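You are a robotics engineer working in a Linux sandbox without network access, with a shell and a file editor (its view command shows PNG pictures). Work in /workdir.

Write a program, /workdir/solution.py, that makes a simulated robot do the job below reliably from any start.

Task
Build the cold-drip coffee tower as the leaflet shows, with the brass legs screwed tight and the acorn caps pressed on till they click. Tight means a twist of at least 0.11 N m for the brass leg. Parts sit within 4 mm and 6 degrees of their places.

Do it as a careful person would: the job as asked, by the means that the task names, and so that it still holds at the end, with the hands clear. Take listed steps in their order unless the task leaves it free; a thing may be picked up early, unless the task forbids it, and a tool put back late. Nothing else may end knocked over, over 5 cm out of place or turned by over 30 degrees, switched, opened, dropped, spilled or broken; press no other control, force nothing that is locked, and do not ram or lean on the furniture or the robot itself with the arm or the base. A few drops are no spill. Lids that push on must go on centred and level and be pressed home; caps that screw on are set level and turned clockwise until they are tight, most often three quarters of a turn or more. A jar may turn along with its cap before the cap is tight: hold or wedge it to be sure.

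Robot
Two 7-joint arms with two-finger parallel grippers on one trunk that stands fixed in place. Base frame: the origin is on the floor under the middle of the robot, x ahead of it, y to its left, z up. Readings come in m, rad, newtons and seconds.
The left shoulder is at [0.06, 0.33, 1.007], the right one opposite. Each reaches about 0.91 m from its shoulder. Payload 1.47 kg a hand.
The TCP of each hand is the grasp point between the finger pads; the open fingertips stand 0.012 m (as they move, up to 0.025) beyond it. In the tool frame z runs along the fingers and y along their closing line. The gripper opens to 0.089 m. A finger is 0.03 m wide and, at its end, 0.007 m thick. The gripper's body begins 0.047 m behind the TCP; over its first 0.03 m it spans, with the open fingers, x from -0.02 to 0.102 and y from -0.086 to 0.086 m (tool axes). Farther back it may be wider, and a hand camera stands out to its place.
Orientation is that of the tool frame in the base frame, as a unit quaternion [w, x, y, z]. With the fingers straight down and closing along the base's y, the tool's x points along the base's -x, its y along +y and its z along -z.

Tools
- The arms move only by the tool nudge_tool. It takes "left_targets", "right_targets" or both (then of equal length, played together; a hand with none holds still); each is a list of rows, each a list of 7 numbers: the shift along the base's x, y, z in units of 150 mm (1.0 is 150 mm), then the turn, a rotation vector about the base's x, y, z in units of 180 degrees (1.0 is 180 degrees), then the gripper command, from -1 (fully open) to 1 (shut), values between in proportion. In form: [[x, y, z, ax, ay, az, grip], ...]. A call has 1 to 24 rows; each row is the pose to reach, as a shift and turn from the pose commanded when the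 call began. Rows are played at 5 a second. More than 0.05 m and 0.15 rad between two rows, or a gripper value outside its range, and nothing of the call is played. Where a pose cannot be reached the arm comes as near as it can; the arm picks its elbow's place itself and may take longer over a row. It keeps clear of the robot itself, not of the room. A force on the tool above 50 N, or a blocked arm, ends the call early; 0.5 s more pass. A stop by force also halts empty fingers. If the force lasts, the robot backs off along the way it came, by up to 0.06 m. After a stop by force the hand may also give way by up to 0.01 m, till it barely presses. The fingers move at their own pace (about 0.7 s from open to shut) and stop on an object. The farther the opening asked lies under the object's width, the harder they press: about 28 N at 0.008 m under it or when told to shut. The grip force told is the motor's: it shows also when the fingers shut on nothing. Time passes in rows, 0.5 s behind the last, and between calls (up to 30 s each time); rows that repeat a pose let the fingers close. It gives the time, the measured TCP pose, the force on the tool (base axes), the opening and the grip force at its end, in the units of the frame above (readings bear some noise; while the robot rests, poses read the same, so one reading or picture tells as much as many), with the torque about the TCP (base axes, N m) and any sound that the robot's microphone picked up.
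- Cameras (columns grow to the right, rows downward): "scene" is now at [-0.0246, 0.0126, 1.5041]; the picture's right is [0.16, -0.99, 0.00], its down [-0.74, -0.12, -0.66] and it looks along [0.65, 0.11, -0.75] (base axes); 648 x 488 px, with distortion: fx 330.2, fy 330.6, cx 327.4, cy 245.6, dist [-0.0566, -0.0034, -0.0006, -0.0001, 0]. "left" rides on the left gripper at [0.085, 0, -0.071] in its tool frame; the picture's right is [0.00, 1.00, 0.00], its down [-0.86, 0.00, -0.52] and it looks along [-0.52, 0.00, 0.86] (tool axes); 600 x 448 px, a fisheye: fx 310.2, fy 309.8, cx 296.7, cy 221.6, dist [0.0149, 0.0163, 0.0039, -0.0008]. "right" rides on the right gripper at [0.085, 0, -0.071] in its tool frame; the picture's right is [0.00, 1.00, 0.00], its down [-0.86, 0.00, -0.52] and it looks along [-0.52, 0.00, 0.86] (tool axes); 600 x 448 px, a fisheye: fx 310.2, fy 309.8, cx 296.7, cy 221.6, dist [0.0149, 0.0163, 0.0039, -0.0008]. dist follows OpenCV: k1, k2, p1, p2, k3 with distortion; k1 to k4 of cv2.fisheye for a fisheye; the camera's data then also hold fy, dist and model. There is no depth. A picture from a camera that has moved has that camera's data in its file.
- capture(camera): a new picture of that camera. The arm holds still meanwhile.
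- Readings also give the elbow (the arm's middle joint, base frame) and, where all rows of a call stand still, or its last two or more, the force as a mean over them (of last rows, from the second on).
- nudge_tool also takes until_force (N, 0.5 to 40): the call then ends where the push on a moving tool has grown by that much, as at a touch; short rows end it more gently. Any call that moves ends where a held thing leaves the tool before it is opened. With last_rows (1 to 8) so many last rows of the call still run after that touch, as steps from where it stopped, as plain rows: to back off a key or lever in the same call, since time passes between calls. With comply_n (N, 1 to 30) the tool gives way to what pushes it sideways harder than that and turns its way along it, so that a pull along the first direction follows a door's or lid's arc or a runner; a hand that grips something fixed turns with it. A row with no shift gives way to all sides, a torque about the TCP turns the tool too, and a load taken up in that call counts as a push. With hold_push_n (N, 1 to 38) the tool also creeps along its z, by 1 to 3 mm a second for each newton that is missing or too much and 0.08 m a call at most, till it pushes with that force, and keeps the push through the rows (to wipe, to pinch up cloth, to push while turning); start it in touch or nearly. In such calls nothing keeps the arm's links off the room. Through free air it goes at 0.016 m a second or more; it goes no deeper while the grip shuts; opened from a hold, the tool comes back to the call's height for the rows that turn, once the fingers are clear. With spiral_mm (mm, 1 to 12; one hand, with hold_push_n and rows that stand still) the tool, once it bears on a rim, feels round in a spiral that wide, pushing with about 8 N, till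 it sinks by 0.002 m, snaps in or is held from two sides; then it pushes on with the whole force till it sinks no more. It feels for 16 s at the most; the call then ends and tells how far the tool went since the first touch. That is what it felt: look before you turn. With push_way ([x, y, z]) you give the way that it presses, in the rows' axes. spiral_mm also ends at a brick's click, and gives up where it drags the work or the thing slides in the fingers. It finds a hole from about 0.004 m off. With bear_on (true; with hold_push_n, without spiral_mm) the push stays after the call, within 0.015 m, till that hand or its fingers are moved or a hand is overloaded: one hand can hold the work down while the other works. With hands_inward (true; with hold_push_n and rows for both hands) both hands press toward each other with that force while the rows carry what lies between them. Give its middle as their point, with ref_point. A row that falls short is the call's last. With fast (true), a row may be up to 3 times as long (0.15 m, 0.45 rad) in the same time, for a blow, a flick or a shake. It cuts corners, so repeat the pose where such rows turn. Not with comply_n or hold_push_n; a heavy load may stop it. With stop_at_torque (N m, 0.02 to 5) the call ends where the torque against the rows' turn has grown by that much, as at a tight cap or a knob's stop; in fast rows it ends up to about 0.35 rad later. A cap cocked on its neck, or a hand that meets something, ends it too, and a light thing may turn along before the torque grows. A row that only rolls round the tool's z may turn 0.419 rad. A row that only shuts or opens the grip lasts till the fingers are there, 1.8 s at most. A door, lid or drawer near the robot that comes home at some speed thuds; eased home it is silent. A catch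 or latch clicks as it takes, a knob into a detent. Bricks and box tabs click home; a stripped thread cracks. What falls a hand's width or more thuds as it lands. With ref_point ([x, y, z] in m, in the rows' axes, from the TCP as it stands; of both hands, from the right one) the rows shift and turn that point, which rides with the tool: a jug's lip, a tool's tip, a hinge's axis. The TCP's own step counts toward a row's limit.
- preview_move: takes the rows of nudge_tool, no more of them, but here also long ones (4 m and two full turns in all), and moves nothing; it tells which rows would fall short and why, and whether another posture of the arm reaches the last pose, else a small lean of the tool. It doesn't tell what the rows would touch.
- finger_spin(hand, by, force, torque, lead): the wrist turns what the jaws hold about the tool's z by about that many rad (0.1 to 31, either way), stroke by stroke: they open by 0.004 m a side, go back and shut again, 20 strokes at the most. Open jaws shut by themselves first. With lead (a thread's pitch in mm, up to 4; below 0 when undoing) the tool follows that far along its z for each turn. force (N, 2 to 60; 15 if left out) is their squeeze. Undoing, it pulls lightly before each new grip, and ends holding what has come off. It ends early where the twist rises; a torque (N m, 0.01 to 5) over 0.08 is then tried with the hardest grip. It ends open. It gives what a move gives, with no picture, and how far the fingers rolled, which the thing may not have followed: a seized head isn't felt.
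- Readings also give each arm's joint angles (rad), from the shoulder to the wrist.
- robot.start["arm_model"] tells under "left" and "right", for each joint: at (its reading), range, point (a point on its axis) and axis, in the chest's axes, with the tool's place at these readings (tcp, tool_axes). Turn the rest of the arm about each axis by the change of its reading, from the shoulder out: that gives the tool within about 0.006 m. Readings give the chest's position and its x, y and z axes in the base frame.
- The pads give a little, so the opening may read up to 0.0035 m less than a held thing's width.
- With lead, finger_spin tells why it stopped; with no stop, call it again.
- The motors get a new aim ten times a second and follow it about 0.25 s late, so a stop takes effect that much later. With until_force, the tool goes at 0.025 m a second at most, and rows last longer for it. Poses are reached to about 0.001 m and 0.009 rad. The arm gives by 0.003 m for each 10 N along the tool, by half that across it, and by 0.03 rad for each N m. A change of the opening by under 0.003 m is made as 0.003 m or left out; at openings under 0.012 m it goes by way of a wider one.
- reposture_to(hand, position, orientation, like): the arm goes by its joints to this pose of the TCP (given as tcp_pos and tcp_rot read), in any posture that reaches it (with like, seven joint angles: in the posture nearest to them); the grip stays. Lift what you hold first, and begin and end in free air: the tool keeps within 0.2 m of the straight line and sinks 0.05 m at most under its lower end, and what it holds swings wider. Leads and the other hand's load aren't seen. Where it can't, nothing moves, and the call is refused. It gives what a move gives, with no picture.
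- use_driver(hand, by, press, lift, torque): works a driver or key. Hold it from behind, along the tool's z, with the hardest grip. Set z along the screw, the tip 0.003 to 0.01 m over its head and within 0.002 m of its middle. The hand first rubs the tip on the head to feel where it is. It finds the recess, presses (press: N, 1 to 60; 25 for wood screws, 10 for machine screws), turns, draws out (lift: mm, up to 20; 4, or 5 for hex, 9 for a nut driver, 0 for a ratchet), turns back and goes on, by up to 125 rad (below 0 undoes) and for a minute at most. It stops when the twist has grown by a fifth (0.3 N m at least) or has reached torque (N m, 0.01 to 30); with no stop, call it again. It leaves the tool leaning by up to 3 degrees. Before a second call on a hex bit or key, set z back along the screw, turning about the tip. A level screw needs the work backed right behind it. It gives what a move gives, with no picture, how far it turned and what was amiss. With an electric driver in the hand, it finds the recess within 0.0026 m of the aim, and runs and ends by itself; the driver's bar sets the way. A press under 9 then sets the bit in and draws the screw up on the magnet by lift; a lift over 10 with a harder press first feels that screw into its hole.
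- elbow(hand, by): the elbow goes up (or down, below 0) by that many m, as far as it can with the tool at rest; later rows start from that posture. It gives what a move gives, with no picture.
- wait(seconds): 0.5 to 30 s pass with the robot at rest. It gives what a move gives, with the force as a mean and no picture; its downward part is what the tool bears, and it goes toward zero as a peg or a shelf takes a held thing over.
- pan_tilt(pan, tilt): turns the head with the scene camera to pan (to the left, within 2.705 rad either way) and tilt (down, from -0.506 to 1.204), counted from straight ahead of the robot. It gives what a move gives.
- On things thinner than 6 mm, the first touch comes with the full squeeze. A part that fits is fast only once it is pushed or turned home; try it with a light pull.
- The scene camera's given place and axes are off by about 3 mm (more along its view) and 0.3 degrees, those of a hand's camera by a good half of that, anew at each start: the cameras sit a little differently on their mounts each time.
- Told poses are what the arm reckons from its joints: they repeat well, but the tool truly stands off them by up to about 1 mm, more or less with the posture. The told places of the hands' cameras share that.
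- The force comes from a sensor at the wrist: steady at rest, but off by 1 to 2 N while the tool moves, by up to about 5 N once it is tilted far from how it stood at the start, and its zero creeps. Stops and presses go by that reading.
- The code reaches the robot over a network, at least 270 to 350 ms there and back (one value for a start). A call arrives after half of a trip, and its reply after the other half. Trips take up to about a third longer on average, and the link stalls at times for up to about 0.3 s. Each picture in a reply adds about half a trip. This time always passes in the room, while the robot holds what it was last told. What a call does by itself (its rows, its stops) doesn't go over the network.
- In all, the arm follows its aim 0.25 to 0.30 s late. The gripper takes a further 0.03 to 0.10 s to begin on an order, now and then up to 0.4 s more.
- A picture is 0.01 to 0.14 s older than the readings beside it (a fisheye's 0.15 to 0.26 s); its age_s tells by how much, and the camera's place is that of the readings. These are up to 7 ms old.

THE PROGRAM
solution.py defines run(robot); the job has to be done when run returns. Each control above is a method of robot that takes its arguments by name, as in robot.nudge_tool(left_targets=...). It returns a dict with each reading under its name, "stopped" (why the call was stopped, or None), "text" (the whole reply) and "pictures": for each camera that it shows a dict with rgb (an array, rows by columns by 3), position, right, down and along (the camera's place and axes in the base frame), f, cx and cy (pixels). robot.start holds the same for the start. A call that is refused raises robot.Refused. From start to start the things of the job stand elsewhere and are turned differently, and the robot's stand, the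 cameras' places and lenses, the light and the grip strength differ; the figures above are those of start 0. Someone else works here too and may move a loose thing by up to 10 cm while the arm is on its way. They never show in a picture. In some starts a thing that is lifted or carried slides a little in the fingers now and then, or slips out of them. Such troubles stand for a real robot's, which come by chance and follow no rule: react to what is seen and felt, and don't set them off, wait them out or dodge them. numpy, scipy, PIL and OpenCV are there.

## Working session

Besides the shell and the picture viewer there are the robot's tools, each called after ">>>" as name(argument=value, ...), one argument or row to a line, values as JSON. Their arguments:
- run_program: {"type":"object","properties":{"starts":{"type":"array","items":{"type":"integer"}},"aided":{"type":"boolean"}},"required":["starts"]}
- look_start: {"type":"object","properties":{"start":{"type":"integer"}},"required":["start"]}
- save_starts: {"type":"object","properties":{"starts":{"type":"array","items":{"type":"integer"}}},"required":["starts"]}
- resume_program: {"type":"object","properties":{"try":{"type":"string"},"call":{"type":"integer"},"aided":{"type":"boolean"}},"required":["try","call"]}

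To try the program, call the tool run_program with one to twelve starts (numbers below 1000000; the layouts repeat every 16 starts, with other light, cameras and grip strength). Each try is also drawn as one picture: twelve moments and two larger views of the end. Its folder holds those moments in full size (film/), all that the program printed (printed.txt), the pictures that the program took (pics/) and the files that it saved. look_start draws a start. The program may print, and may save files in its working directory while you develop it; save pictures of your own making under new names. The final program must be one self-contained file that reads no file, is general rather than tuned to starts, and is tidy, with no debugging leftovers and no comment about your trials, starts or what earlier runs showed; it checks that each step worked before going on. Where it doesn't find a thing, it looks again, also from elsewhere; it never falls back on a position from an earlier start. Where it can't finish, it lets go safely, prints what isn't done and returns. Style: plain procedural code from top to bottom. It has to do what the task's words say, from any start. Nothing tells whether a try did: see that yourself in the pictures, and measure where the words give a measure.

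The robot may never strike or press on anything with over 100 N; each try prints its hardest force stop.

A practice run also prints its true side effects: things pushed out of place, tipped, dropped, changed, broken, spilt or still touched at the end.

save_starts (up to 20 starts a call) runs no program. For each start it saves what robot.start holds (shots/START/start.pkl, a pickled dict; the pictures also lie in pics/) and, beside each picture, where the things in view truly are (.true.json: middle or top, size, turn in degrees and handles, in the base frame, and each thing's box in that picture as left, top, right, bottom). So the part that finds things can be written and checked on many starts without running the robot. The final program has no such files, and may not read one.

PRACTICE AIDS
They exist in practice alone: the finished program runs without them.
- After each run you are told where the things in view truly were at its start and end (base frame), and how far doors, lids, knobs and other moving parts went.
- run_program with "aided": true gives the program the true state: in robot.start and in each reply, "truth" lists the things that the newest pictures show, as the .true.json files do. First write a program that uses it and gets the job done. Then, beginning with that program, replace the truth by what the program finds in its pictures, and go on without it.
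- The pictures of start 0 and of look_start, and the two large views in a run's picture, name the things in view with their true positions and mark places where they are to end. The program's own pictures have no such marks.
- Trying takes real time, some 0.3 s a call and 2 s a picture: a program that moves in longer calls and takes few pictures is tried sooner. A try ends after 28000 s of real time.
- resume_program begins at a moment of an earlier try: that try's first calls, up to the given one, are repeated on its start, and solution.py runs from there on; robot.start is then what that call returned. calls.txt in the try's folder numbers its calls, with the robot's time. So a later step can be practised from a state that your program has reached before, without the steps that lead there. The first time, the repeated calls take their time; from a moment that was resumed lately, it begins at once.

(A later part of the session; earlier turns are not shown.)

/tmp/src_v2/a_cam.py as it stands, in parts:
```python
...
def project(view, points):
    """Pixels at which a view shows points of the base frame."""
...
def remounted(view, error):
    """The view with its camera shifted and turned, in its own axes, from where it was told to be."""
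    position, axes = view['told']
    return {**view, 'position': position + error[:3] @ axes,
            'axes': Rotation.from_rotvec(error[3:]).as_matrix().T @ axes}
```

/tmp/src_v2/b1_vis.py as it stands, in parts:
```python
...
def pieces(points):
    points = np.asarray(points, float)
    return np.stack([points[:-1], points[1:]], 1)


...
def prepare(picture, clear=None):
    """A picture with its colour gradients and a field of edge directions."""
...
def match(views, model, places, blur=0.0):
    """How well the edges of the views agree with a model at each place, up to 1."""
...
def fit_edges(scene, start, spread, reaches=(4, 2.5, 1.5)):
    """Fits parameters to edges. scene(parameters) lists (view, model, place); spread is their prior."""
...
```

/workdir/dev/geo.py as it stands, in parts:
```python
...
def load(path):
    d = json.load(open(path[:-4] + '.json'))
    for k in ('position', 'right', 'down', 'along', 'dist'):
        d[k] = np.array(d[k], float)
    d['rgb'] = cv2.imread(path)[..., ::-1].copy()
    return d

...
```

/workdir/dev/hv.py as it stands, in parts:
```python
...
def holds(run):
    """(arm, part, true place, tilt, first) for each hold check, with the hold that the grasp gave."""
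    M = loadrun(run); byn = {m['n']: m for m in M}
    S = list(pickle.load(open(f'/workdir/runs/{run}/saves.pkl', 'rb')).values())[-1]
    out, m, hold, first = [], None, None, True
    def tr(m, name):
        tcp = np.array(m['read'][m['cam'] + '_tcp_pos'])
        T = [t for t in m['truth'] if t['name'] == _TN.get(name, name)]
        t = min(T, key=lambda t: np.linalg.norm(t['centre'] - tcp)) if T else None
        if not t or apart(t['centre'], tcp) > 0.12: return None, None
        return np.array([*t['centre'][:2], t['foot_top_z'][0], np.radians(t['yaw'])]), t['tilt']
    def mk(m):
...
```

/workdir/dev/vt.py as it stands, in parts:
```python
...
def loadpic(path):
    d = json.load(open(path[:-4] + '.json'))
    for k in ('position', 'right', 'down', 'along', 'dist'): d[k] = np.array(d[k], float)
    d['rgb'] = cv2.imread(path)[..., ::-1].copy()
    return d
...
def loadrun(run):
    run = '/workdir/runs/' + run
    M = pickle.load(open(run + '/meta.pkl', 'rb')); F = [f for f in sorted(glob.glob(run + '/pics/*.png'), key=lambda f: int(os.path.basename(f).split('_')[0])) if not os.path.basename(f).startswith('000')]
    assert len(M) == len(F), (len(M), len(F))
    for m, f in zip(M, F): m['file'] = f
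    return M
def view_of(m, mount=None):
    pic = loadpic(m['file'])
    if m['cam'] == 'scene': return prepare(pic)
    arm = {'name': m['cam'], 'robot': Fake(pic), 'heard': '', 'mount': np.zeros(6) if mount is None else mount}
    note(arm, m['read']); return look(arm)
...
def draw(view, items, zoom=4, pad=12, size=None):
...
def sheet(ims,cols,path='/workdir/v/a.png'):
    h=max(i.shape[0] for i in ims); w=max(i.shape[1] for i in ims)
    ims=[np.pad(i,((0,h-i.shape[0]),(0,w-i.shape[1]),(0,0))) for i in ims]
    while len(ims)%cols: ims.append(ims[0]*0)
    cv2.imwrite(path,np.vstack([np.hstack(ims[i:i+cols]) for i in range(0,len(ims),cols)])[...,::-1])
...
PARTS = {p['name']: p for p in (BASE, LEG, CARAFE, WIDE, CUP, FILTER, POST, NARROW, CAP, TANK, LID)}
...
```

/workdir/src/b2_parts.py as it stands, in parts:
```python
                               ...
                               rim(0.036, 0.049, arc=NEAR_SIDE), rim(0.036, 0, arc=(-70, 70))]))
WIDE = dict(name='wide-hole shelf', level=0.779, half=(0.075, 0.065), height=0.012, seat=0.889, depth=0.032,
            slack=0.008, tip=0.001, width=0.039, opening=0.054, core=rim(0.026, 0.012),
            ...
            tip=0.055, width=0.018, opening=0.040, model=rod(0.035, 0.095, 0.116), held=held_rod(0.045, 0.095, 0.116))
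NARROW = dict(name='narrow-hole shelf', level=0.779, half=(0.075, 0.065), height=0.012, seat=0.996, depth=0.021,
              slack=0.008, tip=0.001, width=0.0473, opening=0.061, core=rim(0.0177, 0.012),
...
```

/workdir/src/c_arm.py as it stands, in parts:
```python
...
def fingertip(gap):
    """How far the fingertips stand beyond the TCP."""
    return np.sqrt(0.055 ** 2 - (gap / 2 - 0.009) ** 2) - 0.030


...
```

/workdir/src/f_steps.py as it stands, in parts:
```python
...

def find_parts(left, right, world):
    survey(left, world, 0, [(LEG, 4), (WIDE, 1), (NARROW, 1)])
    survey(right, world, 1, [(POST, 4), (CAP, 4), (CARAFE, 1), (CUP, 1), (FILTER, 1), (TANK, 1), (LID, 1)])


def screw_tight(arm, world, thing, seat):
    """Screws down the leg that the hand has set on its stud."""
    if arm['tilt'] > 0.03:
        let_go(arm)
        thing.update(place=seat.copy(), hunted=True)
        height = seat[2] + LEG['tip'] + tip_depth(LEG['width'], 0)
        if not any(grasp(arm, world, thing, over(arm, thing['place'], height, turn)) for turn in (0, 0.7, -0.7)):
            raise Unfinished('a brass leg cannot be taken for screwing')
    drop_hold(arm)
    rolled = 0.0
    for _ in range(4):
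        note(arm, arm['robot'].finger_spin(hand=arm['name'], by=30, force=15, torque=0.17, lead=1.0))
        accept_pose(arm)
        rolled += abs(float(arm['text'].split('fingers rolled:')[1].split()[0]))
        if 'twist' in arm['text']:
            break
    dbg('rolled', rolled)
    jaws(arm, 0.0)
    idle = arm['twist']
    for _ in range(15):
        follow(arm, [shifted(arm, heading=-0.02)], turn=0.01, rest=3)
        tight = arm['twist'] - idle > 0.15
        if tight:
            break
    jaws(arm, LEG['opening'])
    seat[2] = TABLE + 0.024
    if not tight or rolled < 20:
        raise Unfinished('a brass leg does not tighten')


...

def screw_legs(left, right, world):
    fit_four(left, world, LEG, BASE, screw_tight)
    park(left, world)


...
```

View /workdir/v/a.png

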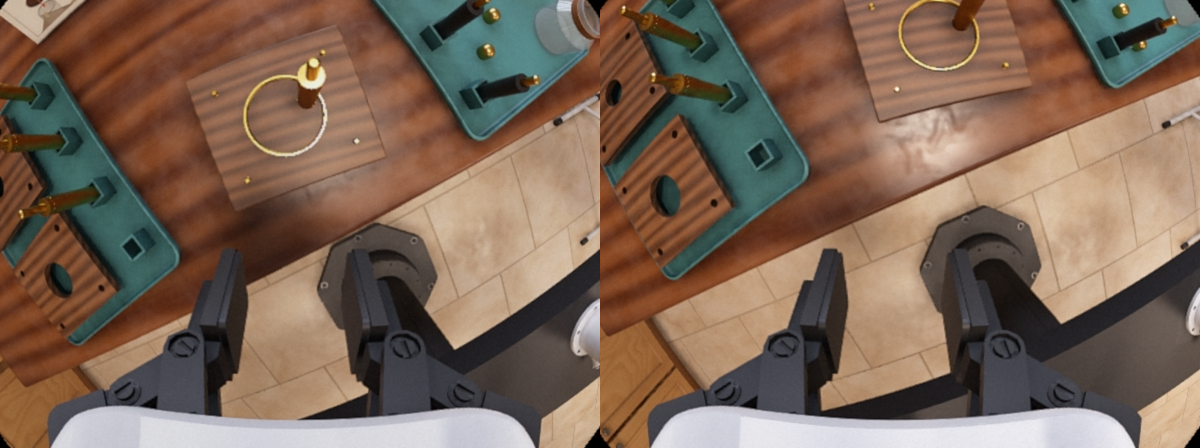

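```bash
cd /workdir && cat > /tmp/t8.py <<'EOF'
exec(open('/workdir/dev/vt.py').read())
M=loadrun('021_start29')
ms=[m for m in M if m['cam']=='right'][:1]+[m for m in M if m['cam']=='left'][2:3]
ims=[]
for m in ms:
    v=view_of(m); print(m['read'][m['cam']+'_finger_gap'])
    im=(255*(v['rgb']/255.)**0.6).astype(np.uint8)[190:448,50:550]
    ims.append(cv2.resize(im,None,fx=2.6,fy=2.6,interpolation=cv2.INTER_CUBIC))
sheet(ims,1)
EOF
python3 /tmp/t8.py
```

```text
0.0888
0.0
```

View /workdir/v/a.png

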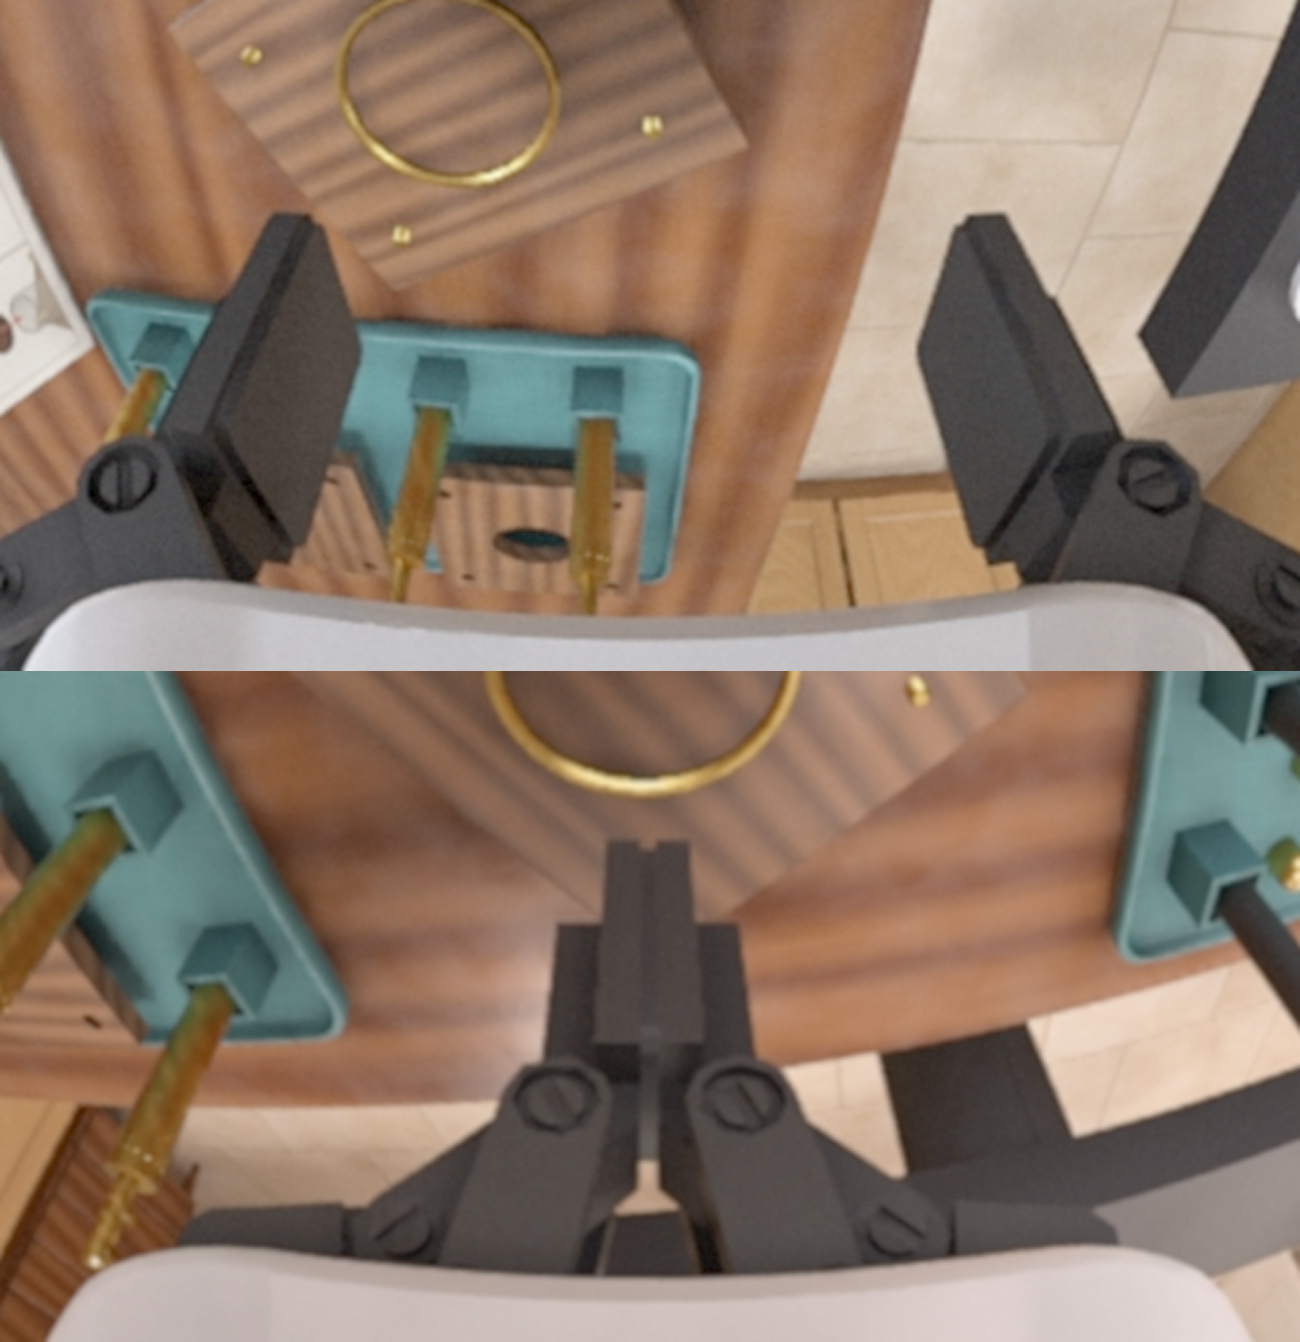

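```bash
cd /workdir && cat > /tmp/t9.py <<'EOF'
exec(open('/workdir/dev/vt.py').read())
def own(view, read, name):
    R = Rotation.from_quat(np.roll(read[name + '_tcp_rot'], -1)); p = np.array(read[name + '_tcp_pos'])
    position, axes = view['told']
    return remounted({**view, 'told': (R.inv().apply(position - p), R.inv().apply(axes)), 'clear': np.ones_like(view['clear'])}, np.zeros(6))
def line(a, b, n): return pieces([[*p, 0, 0, 0] for p in np.linspace(a, b, n + 1)])
def fingers(q):
    yo, zt, yp, zp, xf, xb, zb = q
    one = np.vstack([line([0.015, yo, zt - 0.002], [0.015, yo, zt - 0.014], 6), line([0.015, yo - 0.001, zt], [0.015, yo - 0.004, zt], 3),
                     line([0.011, yp, zp], [-0.011, yp, zp], 8), line([xf, yp, zp - 0.003], [xf, yp, zp - 0.03], 8), line([xb, 0.002, zb], [xb, 0.025, zb], 6)])
    return np.vstack([one, one * [1, -1, 1, 1, 1, 1]])
if __name__ == '__main__':
    V = []
    for st in range(16):
        S = pickle.load(open(f'/workdir/shots/{st}/start.pkl', 'rb'))
        for n in ('left', 'right'): V.append(own(prepare(loadpic(f'/workdir/shots/{st}/pics/000_{n}.png')), S, n))
    q0 = [0.0515, 0.012, 0.0444, 0.011, -0.014, 0.037, -0.047]
    ims = [draw(v, [(fingers(q0), np.zeros(4))], zoom=3, pad=15) for v in V[:4]]
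    sheet(ims, 1)
    print(np.mean([v['position'] for v in V], 0), np.std([v['position'] for v in V], 0), np.std([v['axes'] for v in V], 0))
    pickle.dump(V, open('/tmp/V.pkl', 'wb'))
EOF
python3 /tmp/t9.py
```

```text
[ 0.0852  0.     -0.0709] [0.0009 0.0009 0.0007] [[0.0013 0.     0.0012]
 [0.0006 0.0012 0.001 ]
 [0.001  0.0014 0.0006]]
```

View /workdir/v/a.png

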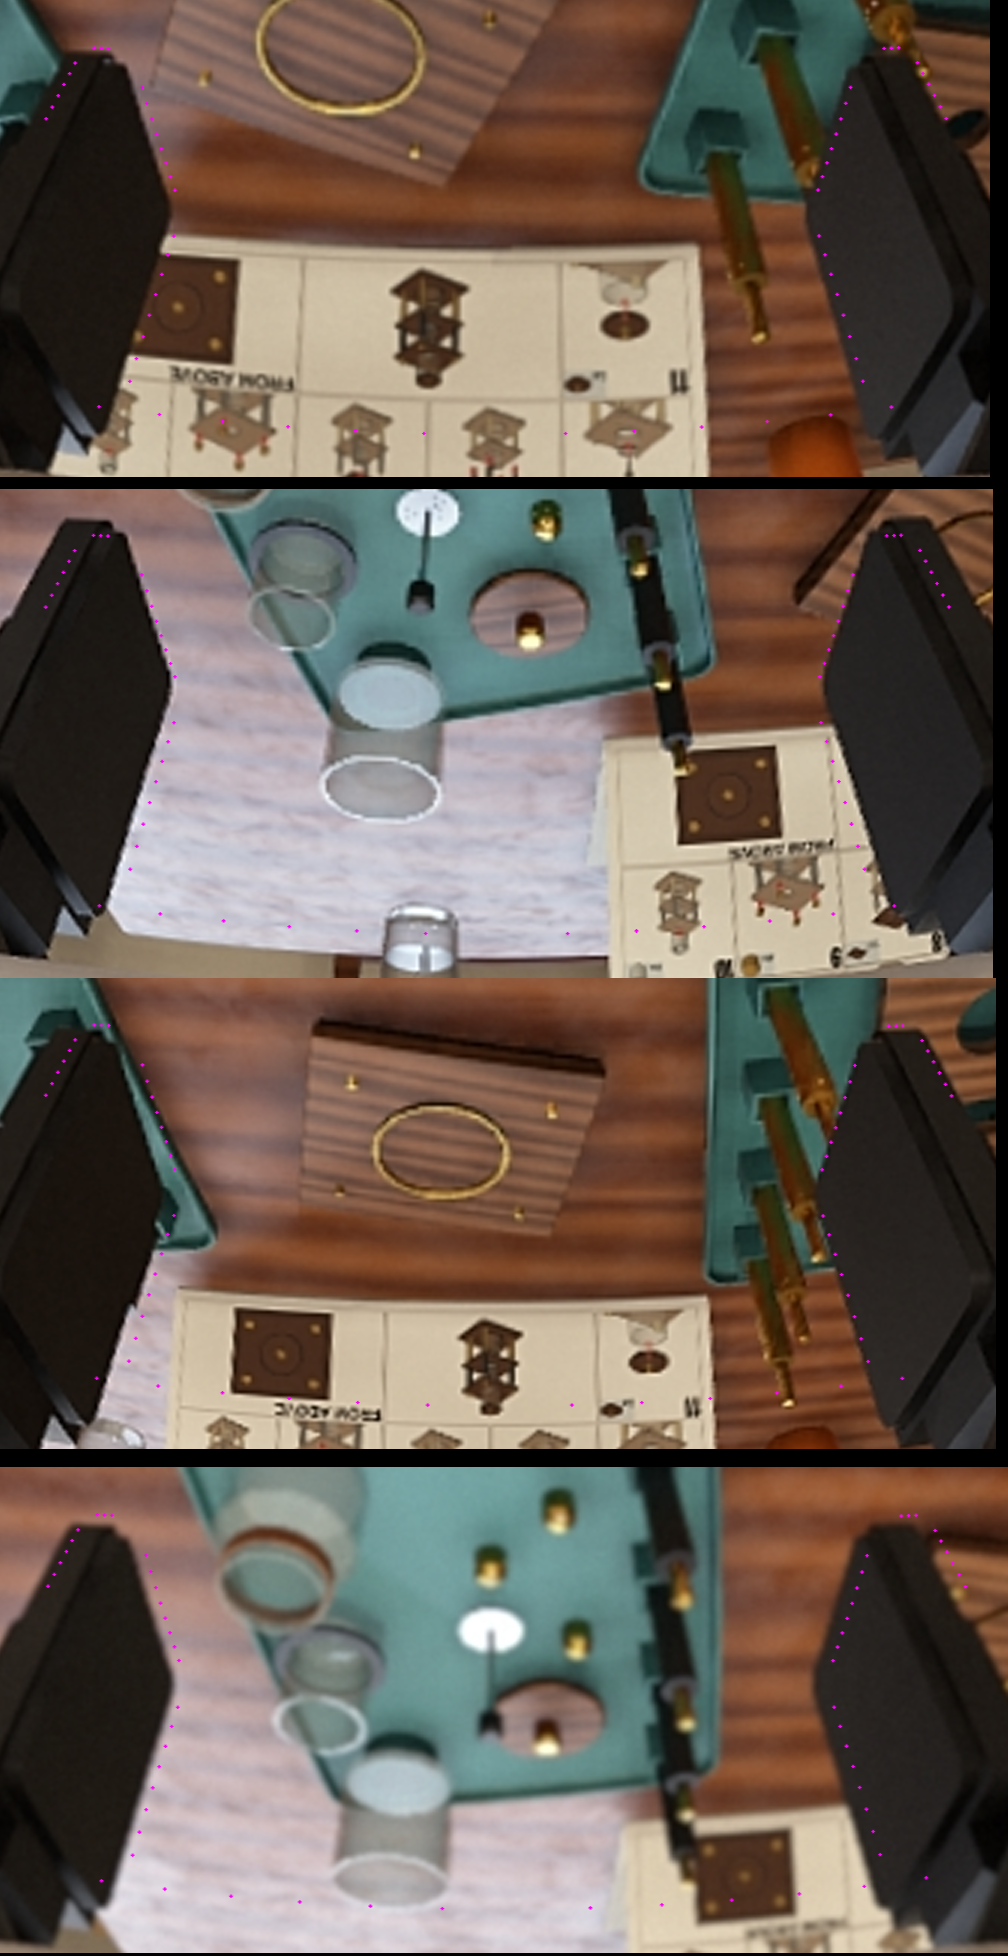

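```bash
cd /workdir && cat > /tmp/t10.py <<'EOF'
__name__='x'
exec(open('/tmp/t9.py').read())
V=pickle.load(open('/tmp/V.pkl','rb'))
def fingers(q):
    yo, zt, yp, zp, xf, yf = q
    one = np.vstack([line([0.015, yo, zt - 0.002], [0.015, yo, zt - 0.014], 6), line([0.015, yo - 0.0015, zt], [0.015, yo - 0.004, zt], 3),
                     line([0.011, yp, zp], [-0.011, yp, zp], 8), line([xf, yf, zp - 0.003], [xf, yf, zp - 0.03], 8)])
    return np.vstack([one, one * [1, -1, 1, 1, 1, 1]])
q=np.array([0.0522, 0.012, 0.0447, 0.011, -0.014, 0.0447])
mounts=np.zeros((len(V),6)); Z=np.zeros(4)
for it in range(4):
    for i,v in enumerate(V):
        mounts[i]=fit_edges(lambda p:[(remounted(v,p),fingers(q),Z)],np.zeros(6),[0.002]*3+[0.003]*3,(10,7,4,2.5,1.5))
    m0=mounts-mounts.mean(0)
    q=fit_edges(lambda p:[(remounted(v,m),fingers(p),Z) for v,m in zip(V,m0)],q,[0.001,0.001,0.0003,0.001,0.001,0.0003],(3,2,1.5))
    print((q*1000).round(2),'mean',(mounts.mean(0)*1000).round(2),'std',(mounts.std(0)*1000).round(2))
sc=[match([{**remounted(v,m),'field':prepare(v)['field']}],fingers(q),Z)[0] for v,m in zip(V,mounts)]
print(np.round(sc,2))
print((mounts*1000).round(1)[:12])
tp=np.array([remounted(v,m)['position'] for v,m in zip(V,mounts)]); print(tp.mean(0),tp.std(0))
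sheet([draw(remounted(v,m),[(fingers(q),Z)],zoom=3,pad=15) for v,m in list(zip(V,mounts))[2:4]],1)
EOF
python3 /tmp/t10.py
```

```text
[ 52.81  11.3   44.82  10.29 -13.49  44.88] mean [ 0.54 -0.22 -0.16 -0.56  0.35  0.12] std [1.15 1.4  2.33 0.54 0.77 1.59]
[ 52.85  11.24  44.93  10.5  -13.54  44.92] mean [ 0.56 -0.34 -1.36 -0.97  0.33  0.23] std [1.15 1.4  2.36 0.49 0.62 1.98]
[ 52.86  11.24  45.05  10.72 -13.65  44.96] mean [ 0.55 -0.32 -1.37 -0.94  0.38  0.22] std [1.16 1.4  2.37 0.48 0.6  1.96]
[ 52.86  11.24  45.17  10.94 -13.76  45.02] mean [ 0.55 -0.32 -1.38 -0.91  0.39  0.21] std [1.16 1.4  2.37 0.47 0.61 1.97]
[0.79 0.95 0.77 0.91 0.89 0.86 0.87 0.96 0.85 0.93 0.83 0.96 0.92 0.96 0.94 0.97 0.8  0.92 0.85 0.91 0.89 0.97 0.83 0.92 0.82 0.97 0.84 0.94 0.86 0.9  0.89 0.91]
[[ 1.3 -0.6 -1.8 -0.8 -0.3 -2.9]
 [ 0.1  2.6  1.  -1.7  0.5  2.3]
 [ 1.5  0.   1.1 -1.   0.1 -0.5]
 [ 1.8 -1.2 -3.  -0.1  2.1  3.4]
 [ 1.5 -0.6 -3.7 -1.1  0.9 -0.5]
 [ 1.2  0.3 -2.  -1.1  0.4 -2.1]
 [ 0.6 -3.2  0.9 -0.1 -0.7 -3.5]
 [ 0.1  1.3  2.9 -0.4  0.6  1.4]
 [ 1.2 -2.8 -3.5 -0.  -0.5 -2.5]
 [-1.6 -0.7  2.7 -0.8 -0.   0.7]
 [-0.5  0.8 -1.1 -1.1  0.6  3. ]
 [-1.4  1.3 -6.8 -1.3  0.1 -0.6]]
[ 0.0862  0.0006 -0.0719] [0.0016 0.001  0.0019]
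```

View /workdir/v/a.png

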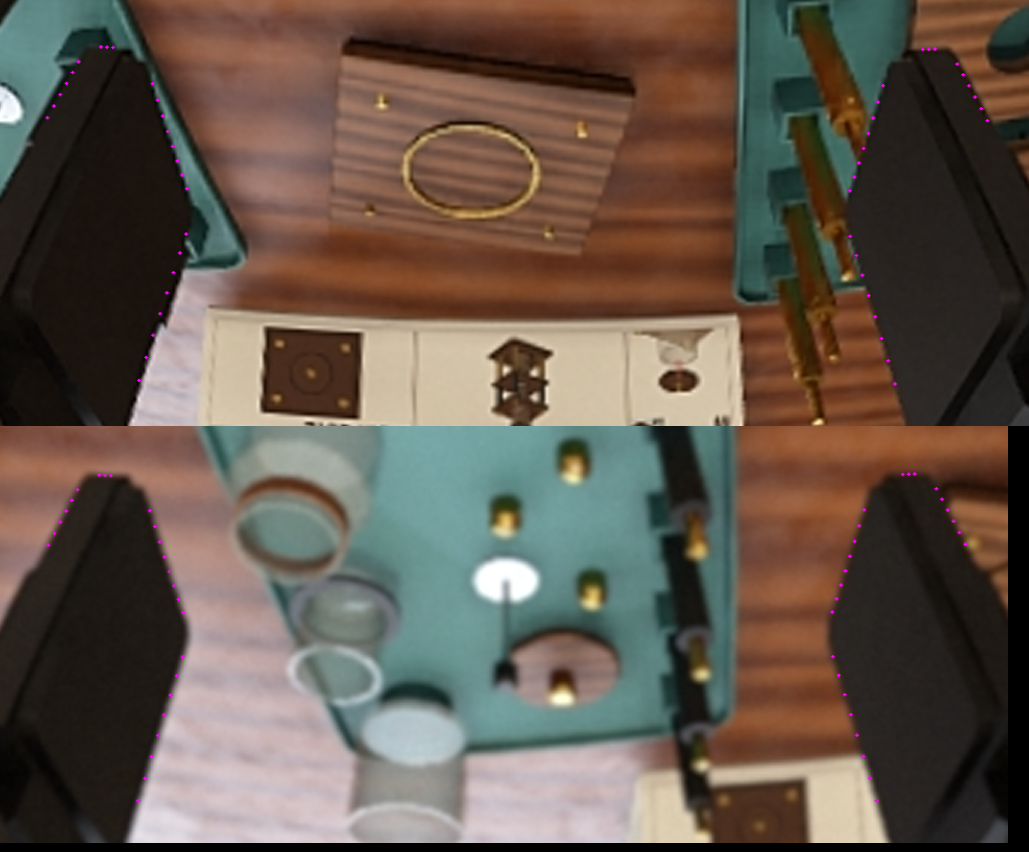

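```bash
cd /workdir && cat > /tmp/t11.py <<'EOF'
exec(open('/workdir/dev/hv.py').read())
__name__='x'
src=open('/tmp/t9.py').read(); exec(src[src.index('def own'):src.index('def fingers')])
def fingers(q):
    yo, zt, yp, zp, xf, yf = q
    one = np.vstack([line([0.015, yo, zt - 0.002], [0.015, yo, zt - 0.014], 6), line([0.015, yo - 0.0015, zt], [0.015, yo - 0.004, zt], 3),
                     line([0.011, yp, zp], [-0.011, yp, zp], 8), line([xf, yf, zp - 0.003], [xf, yf, zp - 0.03], 8)])
    return np.vstack([one, one * [1, -1, 1, 1, 1, 1]])
Z=np.zeros(4)
D=[]
for r in sorted(glob.glob('/workdir/runs/019*')+glob.glob('/workdir/runs/020*')+['/workdir/runs/021_start29']):
    run=os.path.basename(r); S=pickle.load(open(r+'/saves.pkl','rb'))
    if 'screw_legs' not in S: continue
    M=loadrun(run); w=pickle.loads(S['screw_legs']['world'])
    for k,name in enumerate(('left','right')):
        ms=[m for m in M if S['find_parts']['n']<m['n']<=S['screw_legs']['n'] and m['cam']==name]
        views=[view_of(m) for m in ms]
        things=[(PARTS[t['part']],t['place']) for t in w['things'] if t['part']=='base' or (t['part'] in('brass leg','wide-hole shelf','narrow-hole shelf'))==(k==0)]
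        D.append(dict(run=run,name=name,views=views,own=[own(v,m['read'],name) for v,m in zip(views,ms)],things=things,A=S['screw_legs']['arms'][k]['mount']))
q=np.array([52.86,11.24,45.1,10.9,-13.7,45.0])/1000
F=np.array([fit_edges(lambda p:[(remounted(v,p),fingers(q),Z) for v in d['own'][:4]],np.zeros(6),[0.002]*3+[0.003]*3,(10,7,4,2.5,1.5)) for d in D])
A=np.array([d['A'] for d in D])
for d,f in zip(D,F):
    tip=np.array([[0,0,0.01]]); v=d['own'][0]
    print(d['run'],d['name'],(d['A']*1000).round(1),(f*1000).round(1),'px at tcp',(project(remounted(v,f),tip)-project(remounted(v,d['A']),tip))[0].round(1))
print('mean',(A.mean(0)*1000).round(2),(F.mean(0)*1000).round(2),'std diff',((A-F).std(0)*1000).round(2))
pickle.dump(D,open('/tmp/D.pkl','wb'))
EOF
time python3 /tmp/t11.py; ls -la /tmp/D.pkl
```

```text
-rw-r--r-- 1 agent agent 1921006064 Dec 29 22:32 /tmp/D.pklbash:  4780 Killed                     python3 /tmp/t11.py

real	0m39.146s
user	0m7.764s
sys	0m15.089s
```

```bash
cd /workdir && rm /tmp/D.pkl /tmp/V.pkl; free -g | head -2; cat > dev/cal.py <<'EOF'
exec(open('/workdir/dev/hv.py').read())
src=open('/tmp/t9.py').read(); exec(src[src.index('def own'):src.index('def fingers')])
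def fingers(q):
    yo, zt, yp, zp, xf, yf = q
    one = np.vstack([line([0.015, yo, zt - 0.002], [0.015, yo, zt - 0.014], 6), line([0.015, yo - 0.0015, zt], [0.015, yo - 0.004, zt], 3),
                     line([0.011, yp, zp], [-0.011, yp, zp], 8), line([xf, yf, zp - 0.003], [xf, yf, zp - 0.03], 8)])
    return np.vstack([one, one * [1, -1, 1, 1, 1, 1]])
Z=np.zeros(4)
def arms():
  for r in sorted(glob.glob('/workdir/runs/019*')+glob.glob('/workdir/runs/020*')+['/workdir/runs/021_start29']):
    run=os.path.basename(r); S=pickle.load(open(r+'/saves.pkl','rb'))
    if 'screw_legs' not in S: continue
    M=loadrun(run); w=pickle.loads(S['screw_legs']['world'])
    for k,name in enumerate(('left','right')):
        ms=[m for m in M if S['find_parts']['n']<m['n']<=S['screw_legs']['n'] and m['cam']==name]
        views=[view_of(m) for m in ms]
        things=[(PARTS[t['part']],t['place']) for t in w['things'] if t['part']=='base' or (t['part'] in('brass leg','wide-hole shelf','narrow-hole shelf'))==(k==0)]
        yield dict(run=run,name=name,views=views,own=[own(v,m['read'],name) for v,m in zip(views,ms)],things=things,A=S['screw_legs']['arms'][k]['mount'])
q=np.array([52.86,11.24,45.1,10.9,-13.7,45.0])/1000
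EOF
cat > /tmp/t11.py <<'EOF'
exec(open('/workdir/dev/cal.py').read())
A,F,P=[],[],[]
for d in arms():
    f=fit_edges(lambda p:[(remounted(v,p),fingers(q),Z) for v in d['own'][:4]],np.zeros(6),[0.002]*3+[0.003]*3,(10,7,4,2.5,1.5))
    tip=np.array([[0,0,0.01]]); v=d['own'][0]
    px=(project(remounted(v,f),tip)-project(remounted(v,d['A']),tip))[0]
    print(d['run'],d['name'][0],(d['A']*1000).round(1),(f*1000).round(1),'px at tcp',px.round(1))
    A.append(d['A']);F.append(f);P.append(px)
A,F=np.array(A),np.array(F)
print('mean',(A.mean(0)*1000).round(2),(F.mean(0)*1000).round(2),'std diff',((A-F).std(0)*1000).round(2),np.mean(P,0),np.std(P,0))
EOF
time python3 /tmp/t11.py
```

```text
               total        used        free      shared  buff/cache   available
Mem:               3           0           3           0           0           3
019_start16 l [-0.1  0.1  1.4  0.4 -0.6 -0.6] [-0.3 -0.5  0.1 -0.  -0.9 -5.5] px at tcp [0.1 0.5]
019_start16 r [ 2.  -0.4 -2.6 -4.5  3.1 -3.4] [ 2.6 -0.9 -0.4 -1.1 -1.5 -7.4] px at tcp [-0.7  3.9]
019_start17 l [ 1.2  1.1 -0.4 -0.4  0.6 -1.4] [ 0.9  0.2  0.7 -1.   1.2  3.5] px at tcp [0.8 3.1]
019_start17 r [-1.1  0.8  1.8  3.2  3.7 -2.3] [-0.8  1.   2.1 -1.3  0.5 -0.5] px at tcp [ 0.5 -1.6]
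019_start18 l [ 1.5 -0.3 -0.4 -3.3  5.8  0.6] [ 1.8 -1.1 -0.8 -1.5  2.3  4. ] px at tcp [0.5 2.3]
019_start18 r [ 0.7 -1.9 -6.5 -2.1  0.8 -2. ] [ 0.2 -2.5 -4.8 -0.1  0.8  5.3] px at tcp [1.9 3.3]
019_start20 l [-0.8 -0.  -3.9 -1.5  4.9  2.9] [-0.2 -0.5 -2.6 -1.3 -2.1 -4.7] px at tcp [0.2 2.3]
019_start20 r [-0.2 -0.7 -3.9  0.3  2.9 -0.4] [-0.2 -0.1 -6.4  0.1  1.3 -1. ] px at tcp [ 0.4 -3.1]
019_start21 l [-1.5 -0.5 -1.  -1.9  1.7 -1.5] [-1.2 -0.2 -2.5 -1.  -0.2 -1.8] px at tcp [-0.3 -1.6]
019_start21 r [ 0.8  1.1 -0.2 -1.6  4.3  0.5] [ 1.7  1.3 -3.1 -1.3  0.1 -1.4] px at tcp [-1.  -2.4]
019_start22 l [0.5 1.8 1.1 0.8 0.2 1.4] [-0.4  0.7 -0.4  0.7  1.4  2.3] px at tcp [2.2 1.7]
019_start22 r [ 1.9  0.8 -3.7  0.6  1.   1.1] [ 2.1 -1.9 -4.2  0.4  2.4  6.4] px at tcp [-0.2  6.3]
019_start23 l [ 2.   0.  -3.   0.5  0.7 -0.7] [ 2.2 -1.  -3.4 -1.8  0.9 -1.8] px at tcp [-0.7  1.4]
019_start23 r [ 1.9  0.2 -0.1 -2.8  0.3  2.1] [ 1.9 -0.6  0.8 -0.6 -0.3  0.4] px at tcp [-0.2  3.4]
020_start17 l [ 1.1  1.3 -0.4 -0.4  1.2 -2.4] [ 1.   0.2 -0.4  0.7  1.5  3.1] px at tcp [0.7 3. ]
020_start17 r [-1.3  0.6  2.2  1.6  4.4 -1.1] [0.2 0.  0.1 0.4 0.8 0.9] px at tcp [-3.  -0.5]
020_start20 l [-0.5  0.3 -3.7 -0.3  3.7  4.8] [-0.7 -1.2 -4.2  0.5  0.4  0.8] px at tcp [1.2 3.7]
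020_start20 r [-0.2 -0.7 -3.9  0.2  3.3 -1.3] [-0.2 -0.2 -6.9 -0.4  0.5 -0.7] px at tcp [ 0.7 -3.6]
020_start24 l [ 1.6 -1.9  0.6 -4.3  0.6  0.6] [ 1.3 -2.1 -0.4 -1.4  1.3  1.5] px at tcp [0.6 0.7]
020_start24 r [ 0.3 -1.8  3.4 -5.1 -0.4 -0.1] [-0.4 -1.8  4.2  0.4  1.6  3.8] px at tcp [1.5 2.4]
020_start29 l [-0.3 -1.8 -1.8 -0.3 -1.8 -2.2] [-0.1 -2.  -2.7  0.1 -3.1 -6. ] px at tcp [-0.6 -0.1]
020_start29 r [ 1.  -0.1 -0.2 -0.8  0.1  0.1] [ 0.5 -2.  -3.1 -0.1  1.9  5.3] px at tcp [1.3 2.8]
021_start29 l [-0.3 -2.  -1.7 -0.7 -1.8 -2. ] [-0.9 -2.4 -2.6 -0.1  0.6  0.5] px at tcp [1.1 0.5]
021_start29 r [ 1.  -0.2 -0.3 -1.7  0.4 -0.2] [ 0.4 -1.6 -2.7  0.6  2.4  7.2] px at tcp [1.6 2.5]
mean [ 0.47 -0.17 -1.13 -1.01  1.63 -0.31] [ 0.47 -0.8  -1.81 -0.38  0.58  0.59] std diff [0.53 0.77 1.49 1.95 2.45 3.96] [0.3615 1.2878] [1.0945 2.4174]
real	0m7.742s
user	0m7.589s
sys	0m0.180s
```

```bash
cd /workdir && cat > /tmp/t12.py <<'EOF'
exec(open('/workdir/dev/cal.py').read())
for run,name in (('020_start20','right'),('019_start22','left')):
    M=[m for m in loadrun(run) if m['cam']==name]
    S=list(pickle.load(open(f'/workdir/runs/{run}/saves.pkl','rb')).values())[-1]; mount=S['arms'][name=='right']['mount']
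    for m in M[:46:2] if name=='right' else M[:32:2]:
        v=own(view_of(m),m['read'],name); gap=m['read'][name+'_finger_gap']
        v=remounted(v,mount)
        def model(p):
            yo=gap/2+p[1]; zt=fingertip(gap)
            one=np.vstack([line([0.015, yo, zt - 0.002], [0.015, yo, zt - 0.02], 10)])
            return np.vstack([one, one * [1, -1, 1, 1, 1, 1]])+[0,p[0],0,0,0,0]
        ys=np.arange(-0.004,0.004,0.0001); v['field']=prepare(v)['field']
        best=max(((match([v],model([0,t]),np.c_[0*ys,ys,0*ys,0*ys]),t) for t in np.arange(0.005,0.01,0.0003)),key=lambda s:s[0].max())
        print(run,m['n'],'gap %.1f'%(gap*1000),(v['told'][0]*1000).round(1),'y %.1f thick %.1f score %.2f'%(ys[best[0].argmax()]*1000,best[1]*1000,best[0].max()))
EOF
python3 /tmp/t12.py
```

```text
020_start20 42 gap 88.8 [ 86.8  -1.3 -70.4] y 1.2 thick 6.5 score 0.87
020_start20 46 gap 88.8 [ 83.7   1.4 -70. ] y 1.6 thick 6.8 score 0.93
020_start20 51 gap 88.8 [ 85.5   1.5 -69.9] y -0.4 thick 5.9 score 0.91
020_start20 55 gap 88.8 [ 85.7   1.7 -70.3] y -0.4 thick 5.9 score 0.93
020_start20 170 gap 74.0 [ 86.2   1.5 -69.9] y -0.7 thick 5.9 score 0.87
020_start20 178 gap 51.6 [ 86.2   1.4 -70. ] y 1.7 thick 7.4 score 0.82
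020_start20 187 gap 73.6 [ 85.8   1.7 -70.1] y -0.5 thick 5.9 score 0.89
020_start20 214 gap 73.6 [ 86.2   1.3 -69.8] y -0.7 thick 5.9 score 0.87
020_start20 222 gap 50.1 [ 85.9   1.5 -70.1] y -0.4 thick 5.0 score 0.85
020_start20 230 gap 72.0 [ 85.1   1.8 -70.3] y -0.3 thick 5.0 score 0.87
020_start20 234 gap 36.0 [ 85.5   1.7 -70.2] y 1.9 thick 7.4 score 0.73
020_start20 242 gap 14.0 [ 85.8   1.5 -69.7] y 1.8 thick 6.5 score 0.89
020_start20 251 gap 35.6 [ 85.    1.5 -70.1] y 1.7 thick 7.4 score 0.81
020_start20 255 gap 39.6 [ 84.7   1.8 -70.5] y 2.1 thick 7.4 score 0.89
020_start20 261 gap 39.6 [ 85.4   2.  -70. ] y -0.0 thick 5.0 score 0.82
020_start20 267 gap 17.2 [ 84.5   1.7 -70.6] y 1.9 thick 6.8 score 0.66
020_start20 275 gap 40.4 [ 85.    1.7 -70.3] y 2.0 thick 7.4 score 0.82
020_start20 279 gap 40.4 [ 85.3   2.  -70. ] y 2.2 thick 7.4 score 0.83
020_start20 287 gap 17.2 [ 85.3   1.9 -69.7] y -0.2 thick 9.2 score 0.86
020_start20 295 gap 40.4 [ 84.5   1.8 -70. ] y 2.1 thick 7.1 score 0.84
020_start20 299 gap 40.4 [ 84.7   2.1 -70.2] y 2.2 thick 7.4 score 0.74
020_start20 305 gap 40.4 [ 85.3   1.8 -70.1] y 1.9 thick 7.4 score 0.81
020_start20 311 gap 17.2 [ 84.7   2.  -70.2] y -0.8 thick 9.5 score 0.92
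019_start22 7 gap 88.9 [ 85.4   0.7 -71.4] y 3.8 thick 5.3 score 0.90
019_start22 11 gap 0.0 [ 85.2   0.7 -72. ] y 1.5 thick 6.2 score 0.92
019_start22 22 gap 0.0 [ 85.4   0.8 -71.2] y 1.5 thick 5.9 score 0.80
019_start22 27 gap 88.9 [ 85.4  -0.  -71.4] y 0.7 thick 8.0 score 0.92
019_start22 31 gap 88.9 [ 84.5  -0.1 -71.4] y 0.7 thick 7.4 score 0.95
019_start22 36 gap 88.9 [ 85.5   0.6 -71.5] y -1.1 thick 5.6 score 0.88
019_start22 57 gap 39.8 [ 85.1   0.5 -71.4] y 1.3 thick 7.1 score 0.97
019_start22 64 gap 17.5 [ 85.3   0.9 -71.2] y 1.9 thick 6.5 score 0.79
019_start22 68 gap 17.5 [ 85.5   0.7 -71.6] y 1.4 thick 6.5 score 0.70
019_start22 82 gap 39.8 [ 85.1  -0.6 -71.4] y 0.1 thick 7.1 score 0.92
019_start22 89 gap 39.8 [ 85.2   0.3 -71.4] y 1.3 thick 7.1 score 0.68
019_start22 94 gap 17.2 [ 84.9   0.7 -71.6] y 1.7 thick 6.8 score 0.91
019_start22 100 gap 17.2 [ 85.5   0.5 -71.4] y 1.4 thick 6.8 score 0.70
019_start22 112 gap 39.8 [ 85.1   0.6 -71.6] y 1.4 thick 7.1 score 0.88
019_start22 119 gap 17.5 [ 85.1   0.7 -71.5] y 1.6 thick 6.8 score 0.94
019_start22 123 gap 17.5 [ 85.2   0.5 -71.8] y 1.4 thick 6.8 score 0.78
```

```bash
cd /workdir && cat > /tmp/t13.py <<'EOF'
exec(open('/workdir/dev/vt.py').read())
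for run in ('020_start20','019_start22','021_start29','020_start24','019_start18','019_start16'):
  M=loadrun(run)
  for name in ('left','right'):
    A,b,W,Rs=[],[],[],[]
    for m in M:
        if m['cam']!=name: continue
        d=json.load(open(m['file'][:-4]+'.json')); R=Rotation.from_quat(np.roll(m['read'][name+'_tcp_rot'],-1))
        A.append(np.hstack([R.as_matrix(),np.eye(3)])); b.append(np.array(d['position'])-m['read'][name+'_tcp_pos'])
        C=Rotation.from_matrix(np.array([d['right'],d['down'],d['along']]).T); W.append(R.inv()*C); Rs.append(R)
    A=np.vstack(A); b=np.concatenate(b); x=np.linalg.lstsq(A,b,rcond=None)[0]
    res=(b-A@x).reshape(-1,3)
    W=Rotation.concatenate(W); w0=W.mean(); e=(W*w0.inv()).as_rotvec()
    eb=np.concatenate([R.apply(v) for R,v in zip(Rs,e)]); y=np.linalg.lstsq(A,eb,rcond=None)[0]
    print(run,name[0],'m',(x[:3]*1000).round(2),'delta',(x[3:]*1000).round(2),'res',(res.std(0)*1000).round(2),'| rot delta',(y[3:]*1000).round(1),'res',((eb-A@y).reshape(-1,3).std(0)*1000).round(2))
print(m['read'], d)
EOF
python3 /tmp/t13.py
```

```text
020_start20 l m [ 85.08   0.   -70.89] delta [ 0.56 -0.71  0.87] res [0.19 0.17 0.2 ] | rot delta [-0.3  0.6 -0.4] res [0.74 0.79 0.88]
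020_start20 r m [ 85.01  -0.07 -70.99] delta [ 1.2  -1.52 -0.85] res [0.17 0.16 0.19] | rot delta [-0.4  0.3 -0.9] res [0.88 0.77 0.65]
019_start22 l m [ 85.08  -0.04 -70.55] delta [-0.1 -0.7  0.9] res [0.16 0.16 0.19] | rot delta [-1.1 -0.1 -0.7] res [0.8  0.82 0.69]
019_start22 r m [ 85.07  -0.03 -70.59] delta [-0.17 -1.36 -0.31] res [0.17 0.18 0.17] | rot delta [-1.6 -0.3  1.4] res [0.87 0.7  0.88]
021_start29 l m [ 85.    -0.02 -70.49] delta [ 0.21 -0.72  1.1 ] res [0.15 0.17 0.23] | rot delta [-0.1  0.3 -1.9] res [0.87 0.74 0.72]
021_start29 r m [ 85.1    0.1  -70.44] delta [ 0.26 -1.42 -0.27] res [0.19 0.18 0.2 ] | rot delta [-0.4  0.5 -2.2] res [0.8 0.8 0.9]
020_start24 l m [ 85.1    0.03 -70.68] delta [-0.51  0.4   0.75] res [0.15 0.2  0.21] | rot delta [-1.2 -0.8 -1.4] res [0.66 0.9  0.8 ]
020_start24 r m [ 85.02  -0.03 -70.6 ] delta [-1.01  0.72 -0.32] res [0.16 0.17 0.22] | rot delta [-0.6 -0.8 -0.2] res [0.75 0.79 0.83]
019_start18 l m [ 85.02   0.02 -70.4 ] delta [-0.36 -0.71  1.23] res [0.16 0.19 0.2 ] | rot delta [ 0.2 -0.1  0.5] res [0.68 0.79 0.81]
019_start18 r m [ 85.1    0.02 -70.68] delta [-0.75 -1.44 -0.51] res [0.17 0.17 0.18] | rot delta [ 0.1 -0.2  1.8] res [0.75 0.71 0.79]
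019_start16 l m [ 85.03  -0.01 -70.94] delta [-0.63 -0.22  0.49] res [0.14 0.16 0.17] | rot delta [-1.6  0.5  0.5] res [0.78 0.88 0.88]
019_start16 r m [ 85.09   0.08 -70.8 ] delta [-1.32 -0.3  -0.55] res [0.19 0.18 0.16] | rot delta [-1.6  0.6  0.4] res [0.84 0.76 0.76]
{'right_tcp_pos': [0.5005, 0.093, 1.155], 'right_tcp_rot': [-0.03, 0.926, 0.37, 0.072], 'right_contact_force': [0.6, -0.8, -0.4], 'right_wrist_torque': [0.17, 0.1, -0.02], 'right_finger_gap': 0.0403, 'right_gripper_force': 0.1, 'right_joint angles': [0.52, 0.476, 0.419, 0.929, -0.204, 1.614, 0.096], 'right_elbow': [0.203, -0.2241, 1.2449], "right joints allow a turn about the tool's z of": [2.967, -3.316], 'right_mean force': [0.53, -0.69, -0.28]} {'position': [0.5524, 0.1428, 1.2378], 'right': [0.6884, -0.7253, -0.0017], 'down': [-0.6707, -0.6373, 0.3796], 'along': [-0.2764, -0.2601, -0.9252], 'f': 310.2, 'cx': 296.7, 'cy': 221.6, 'fy': 309.8, 'dist': [0.0149, 0.0163, 0.0039, -0.0008], 'model': 'fisheye', 'age_s': 0.223}
```

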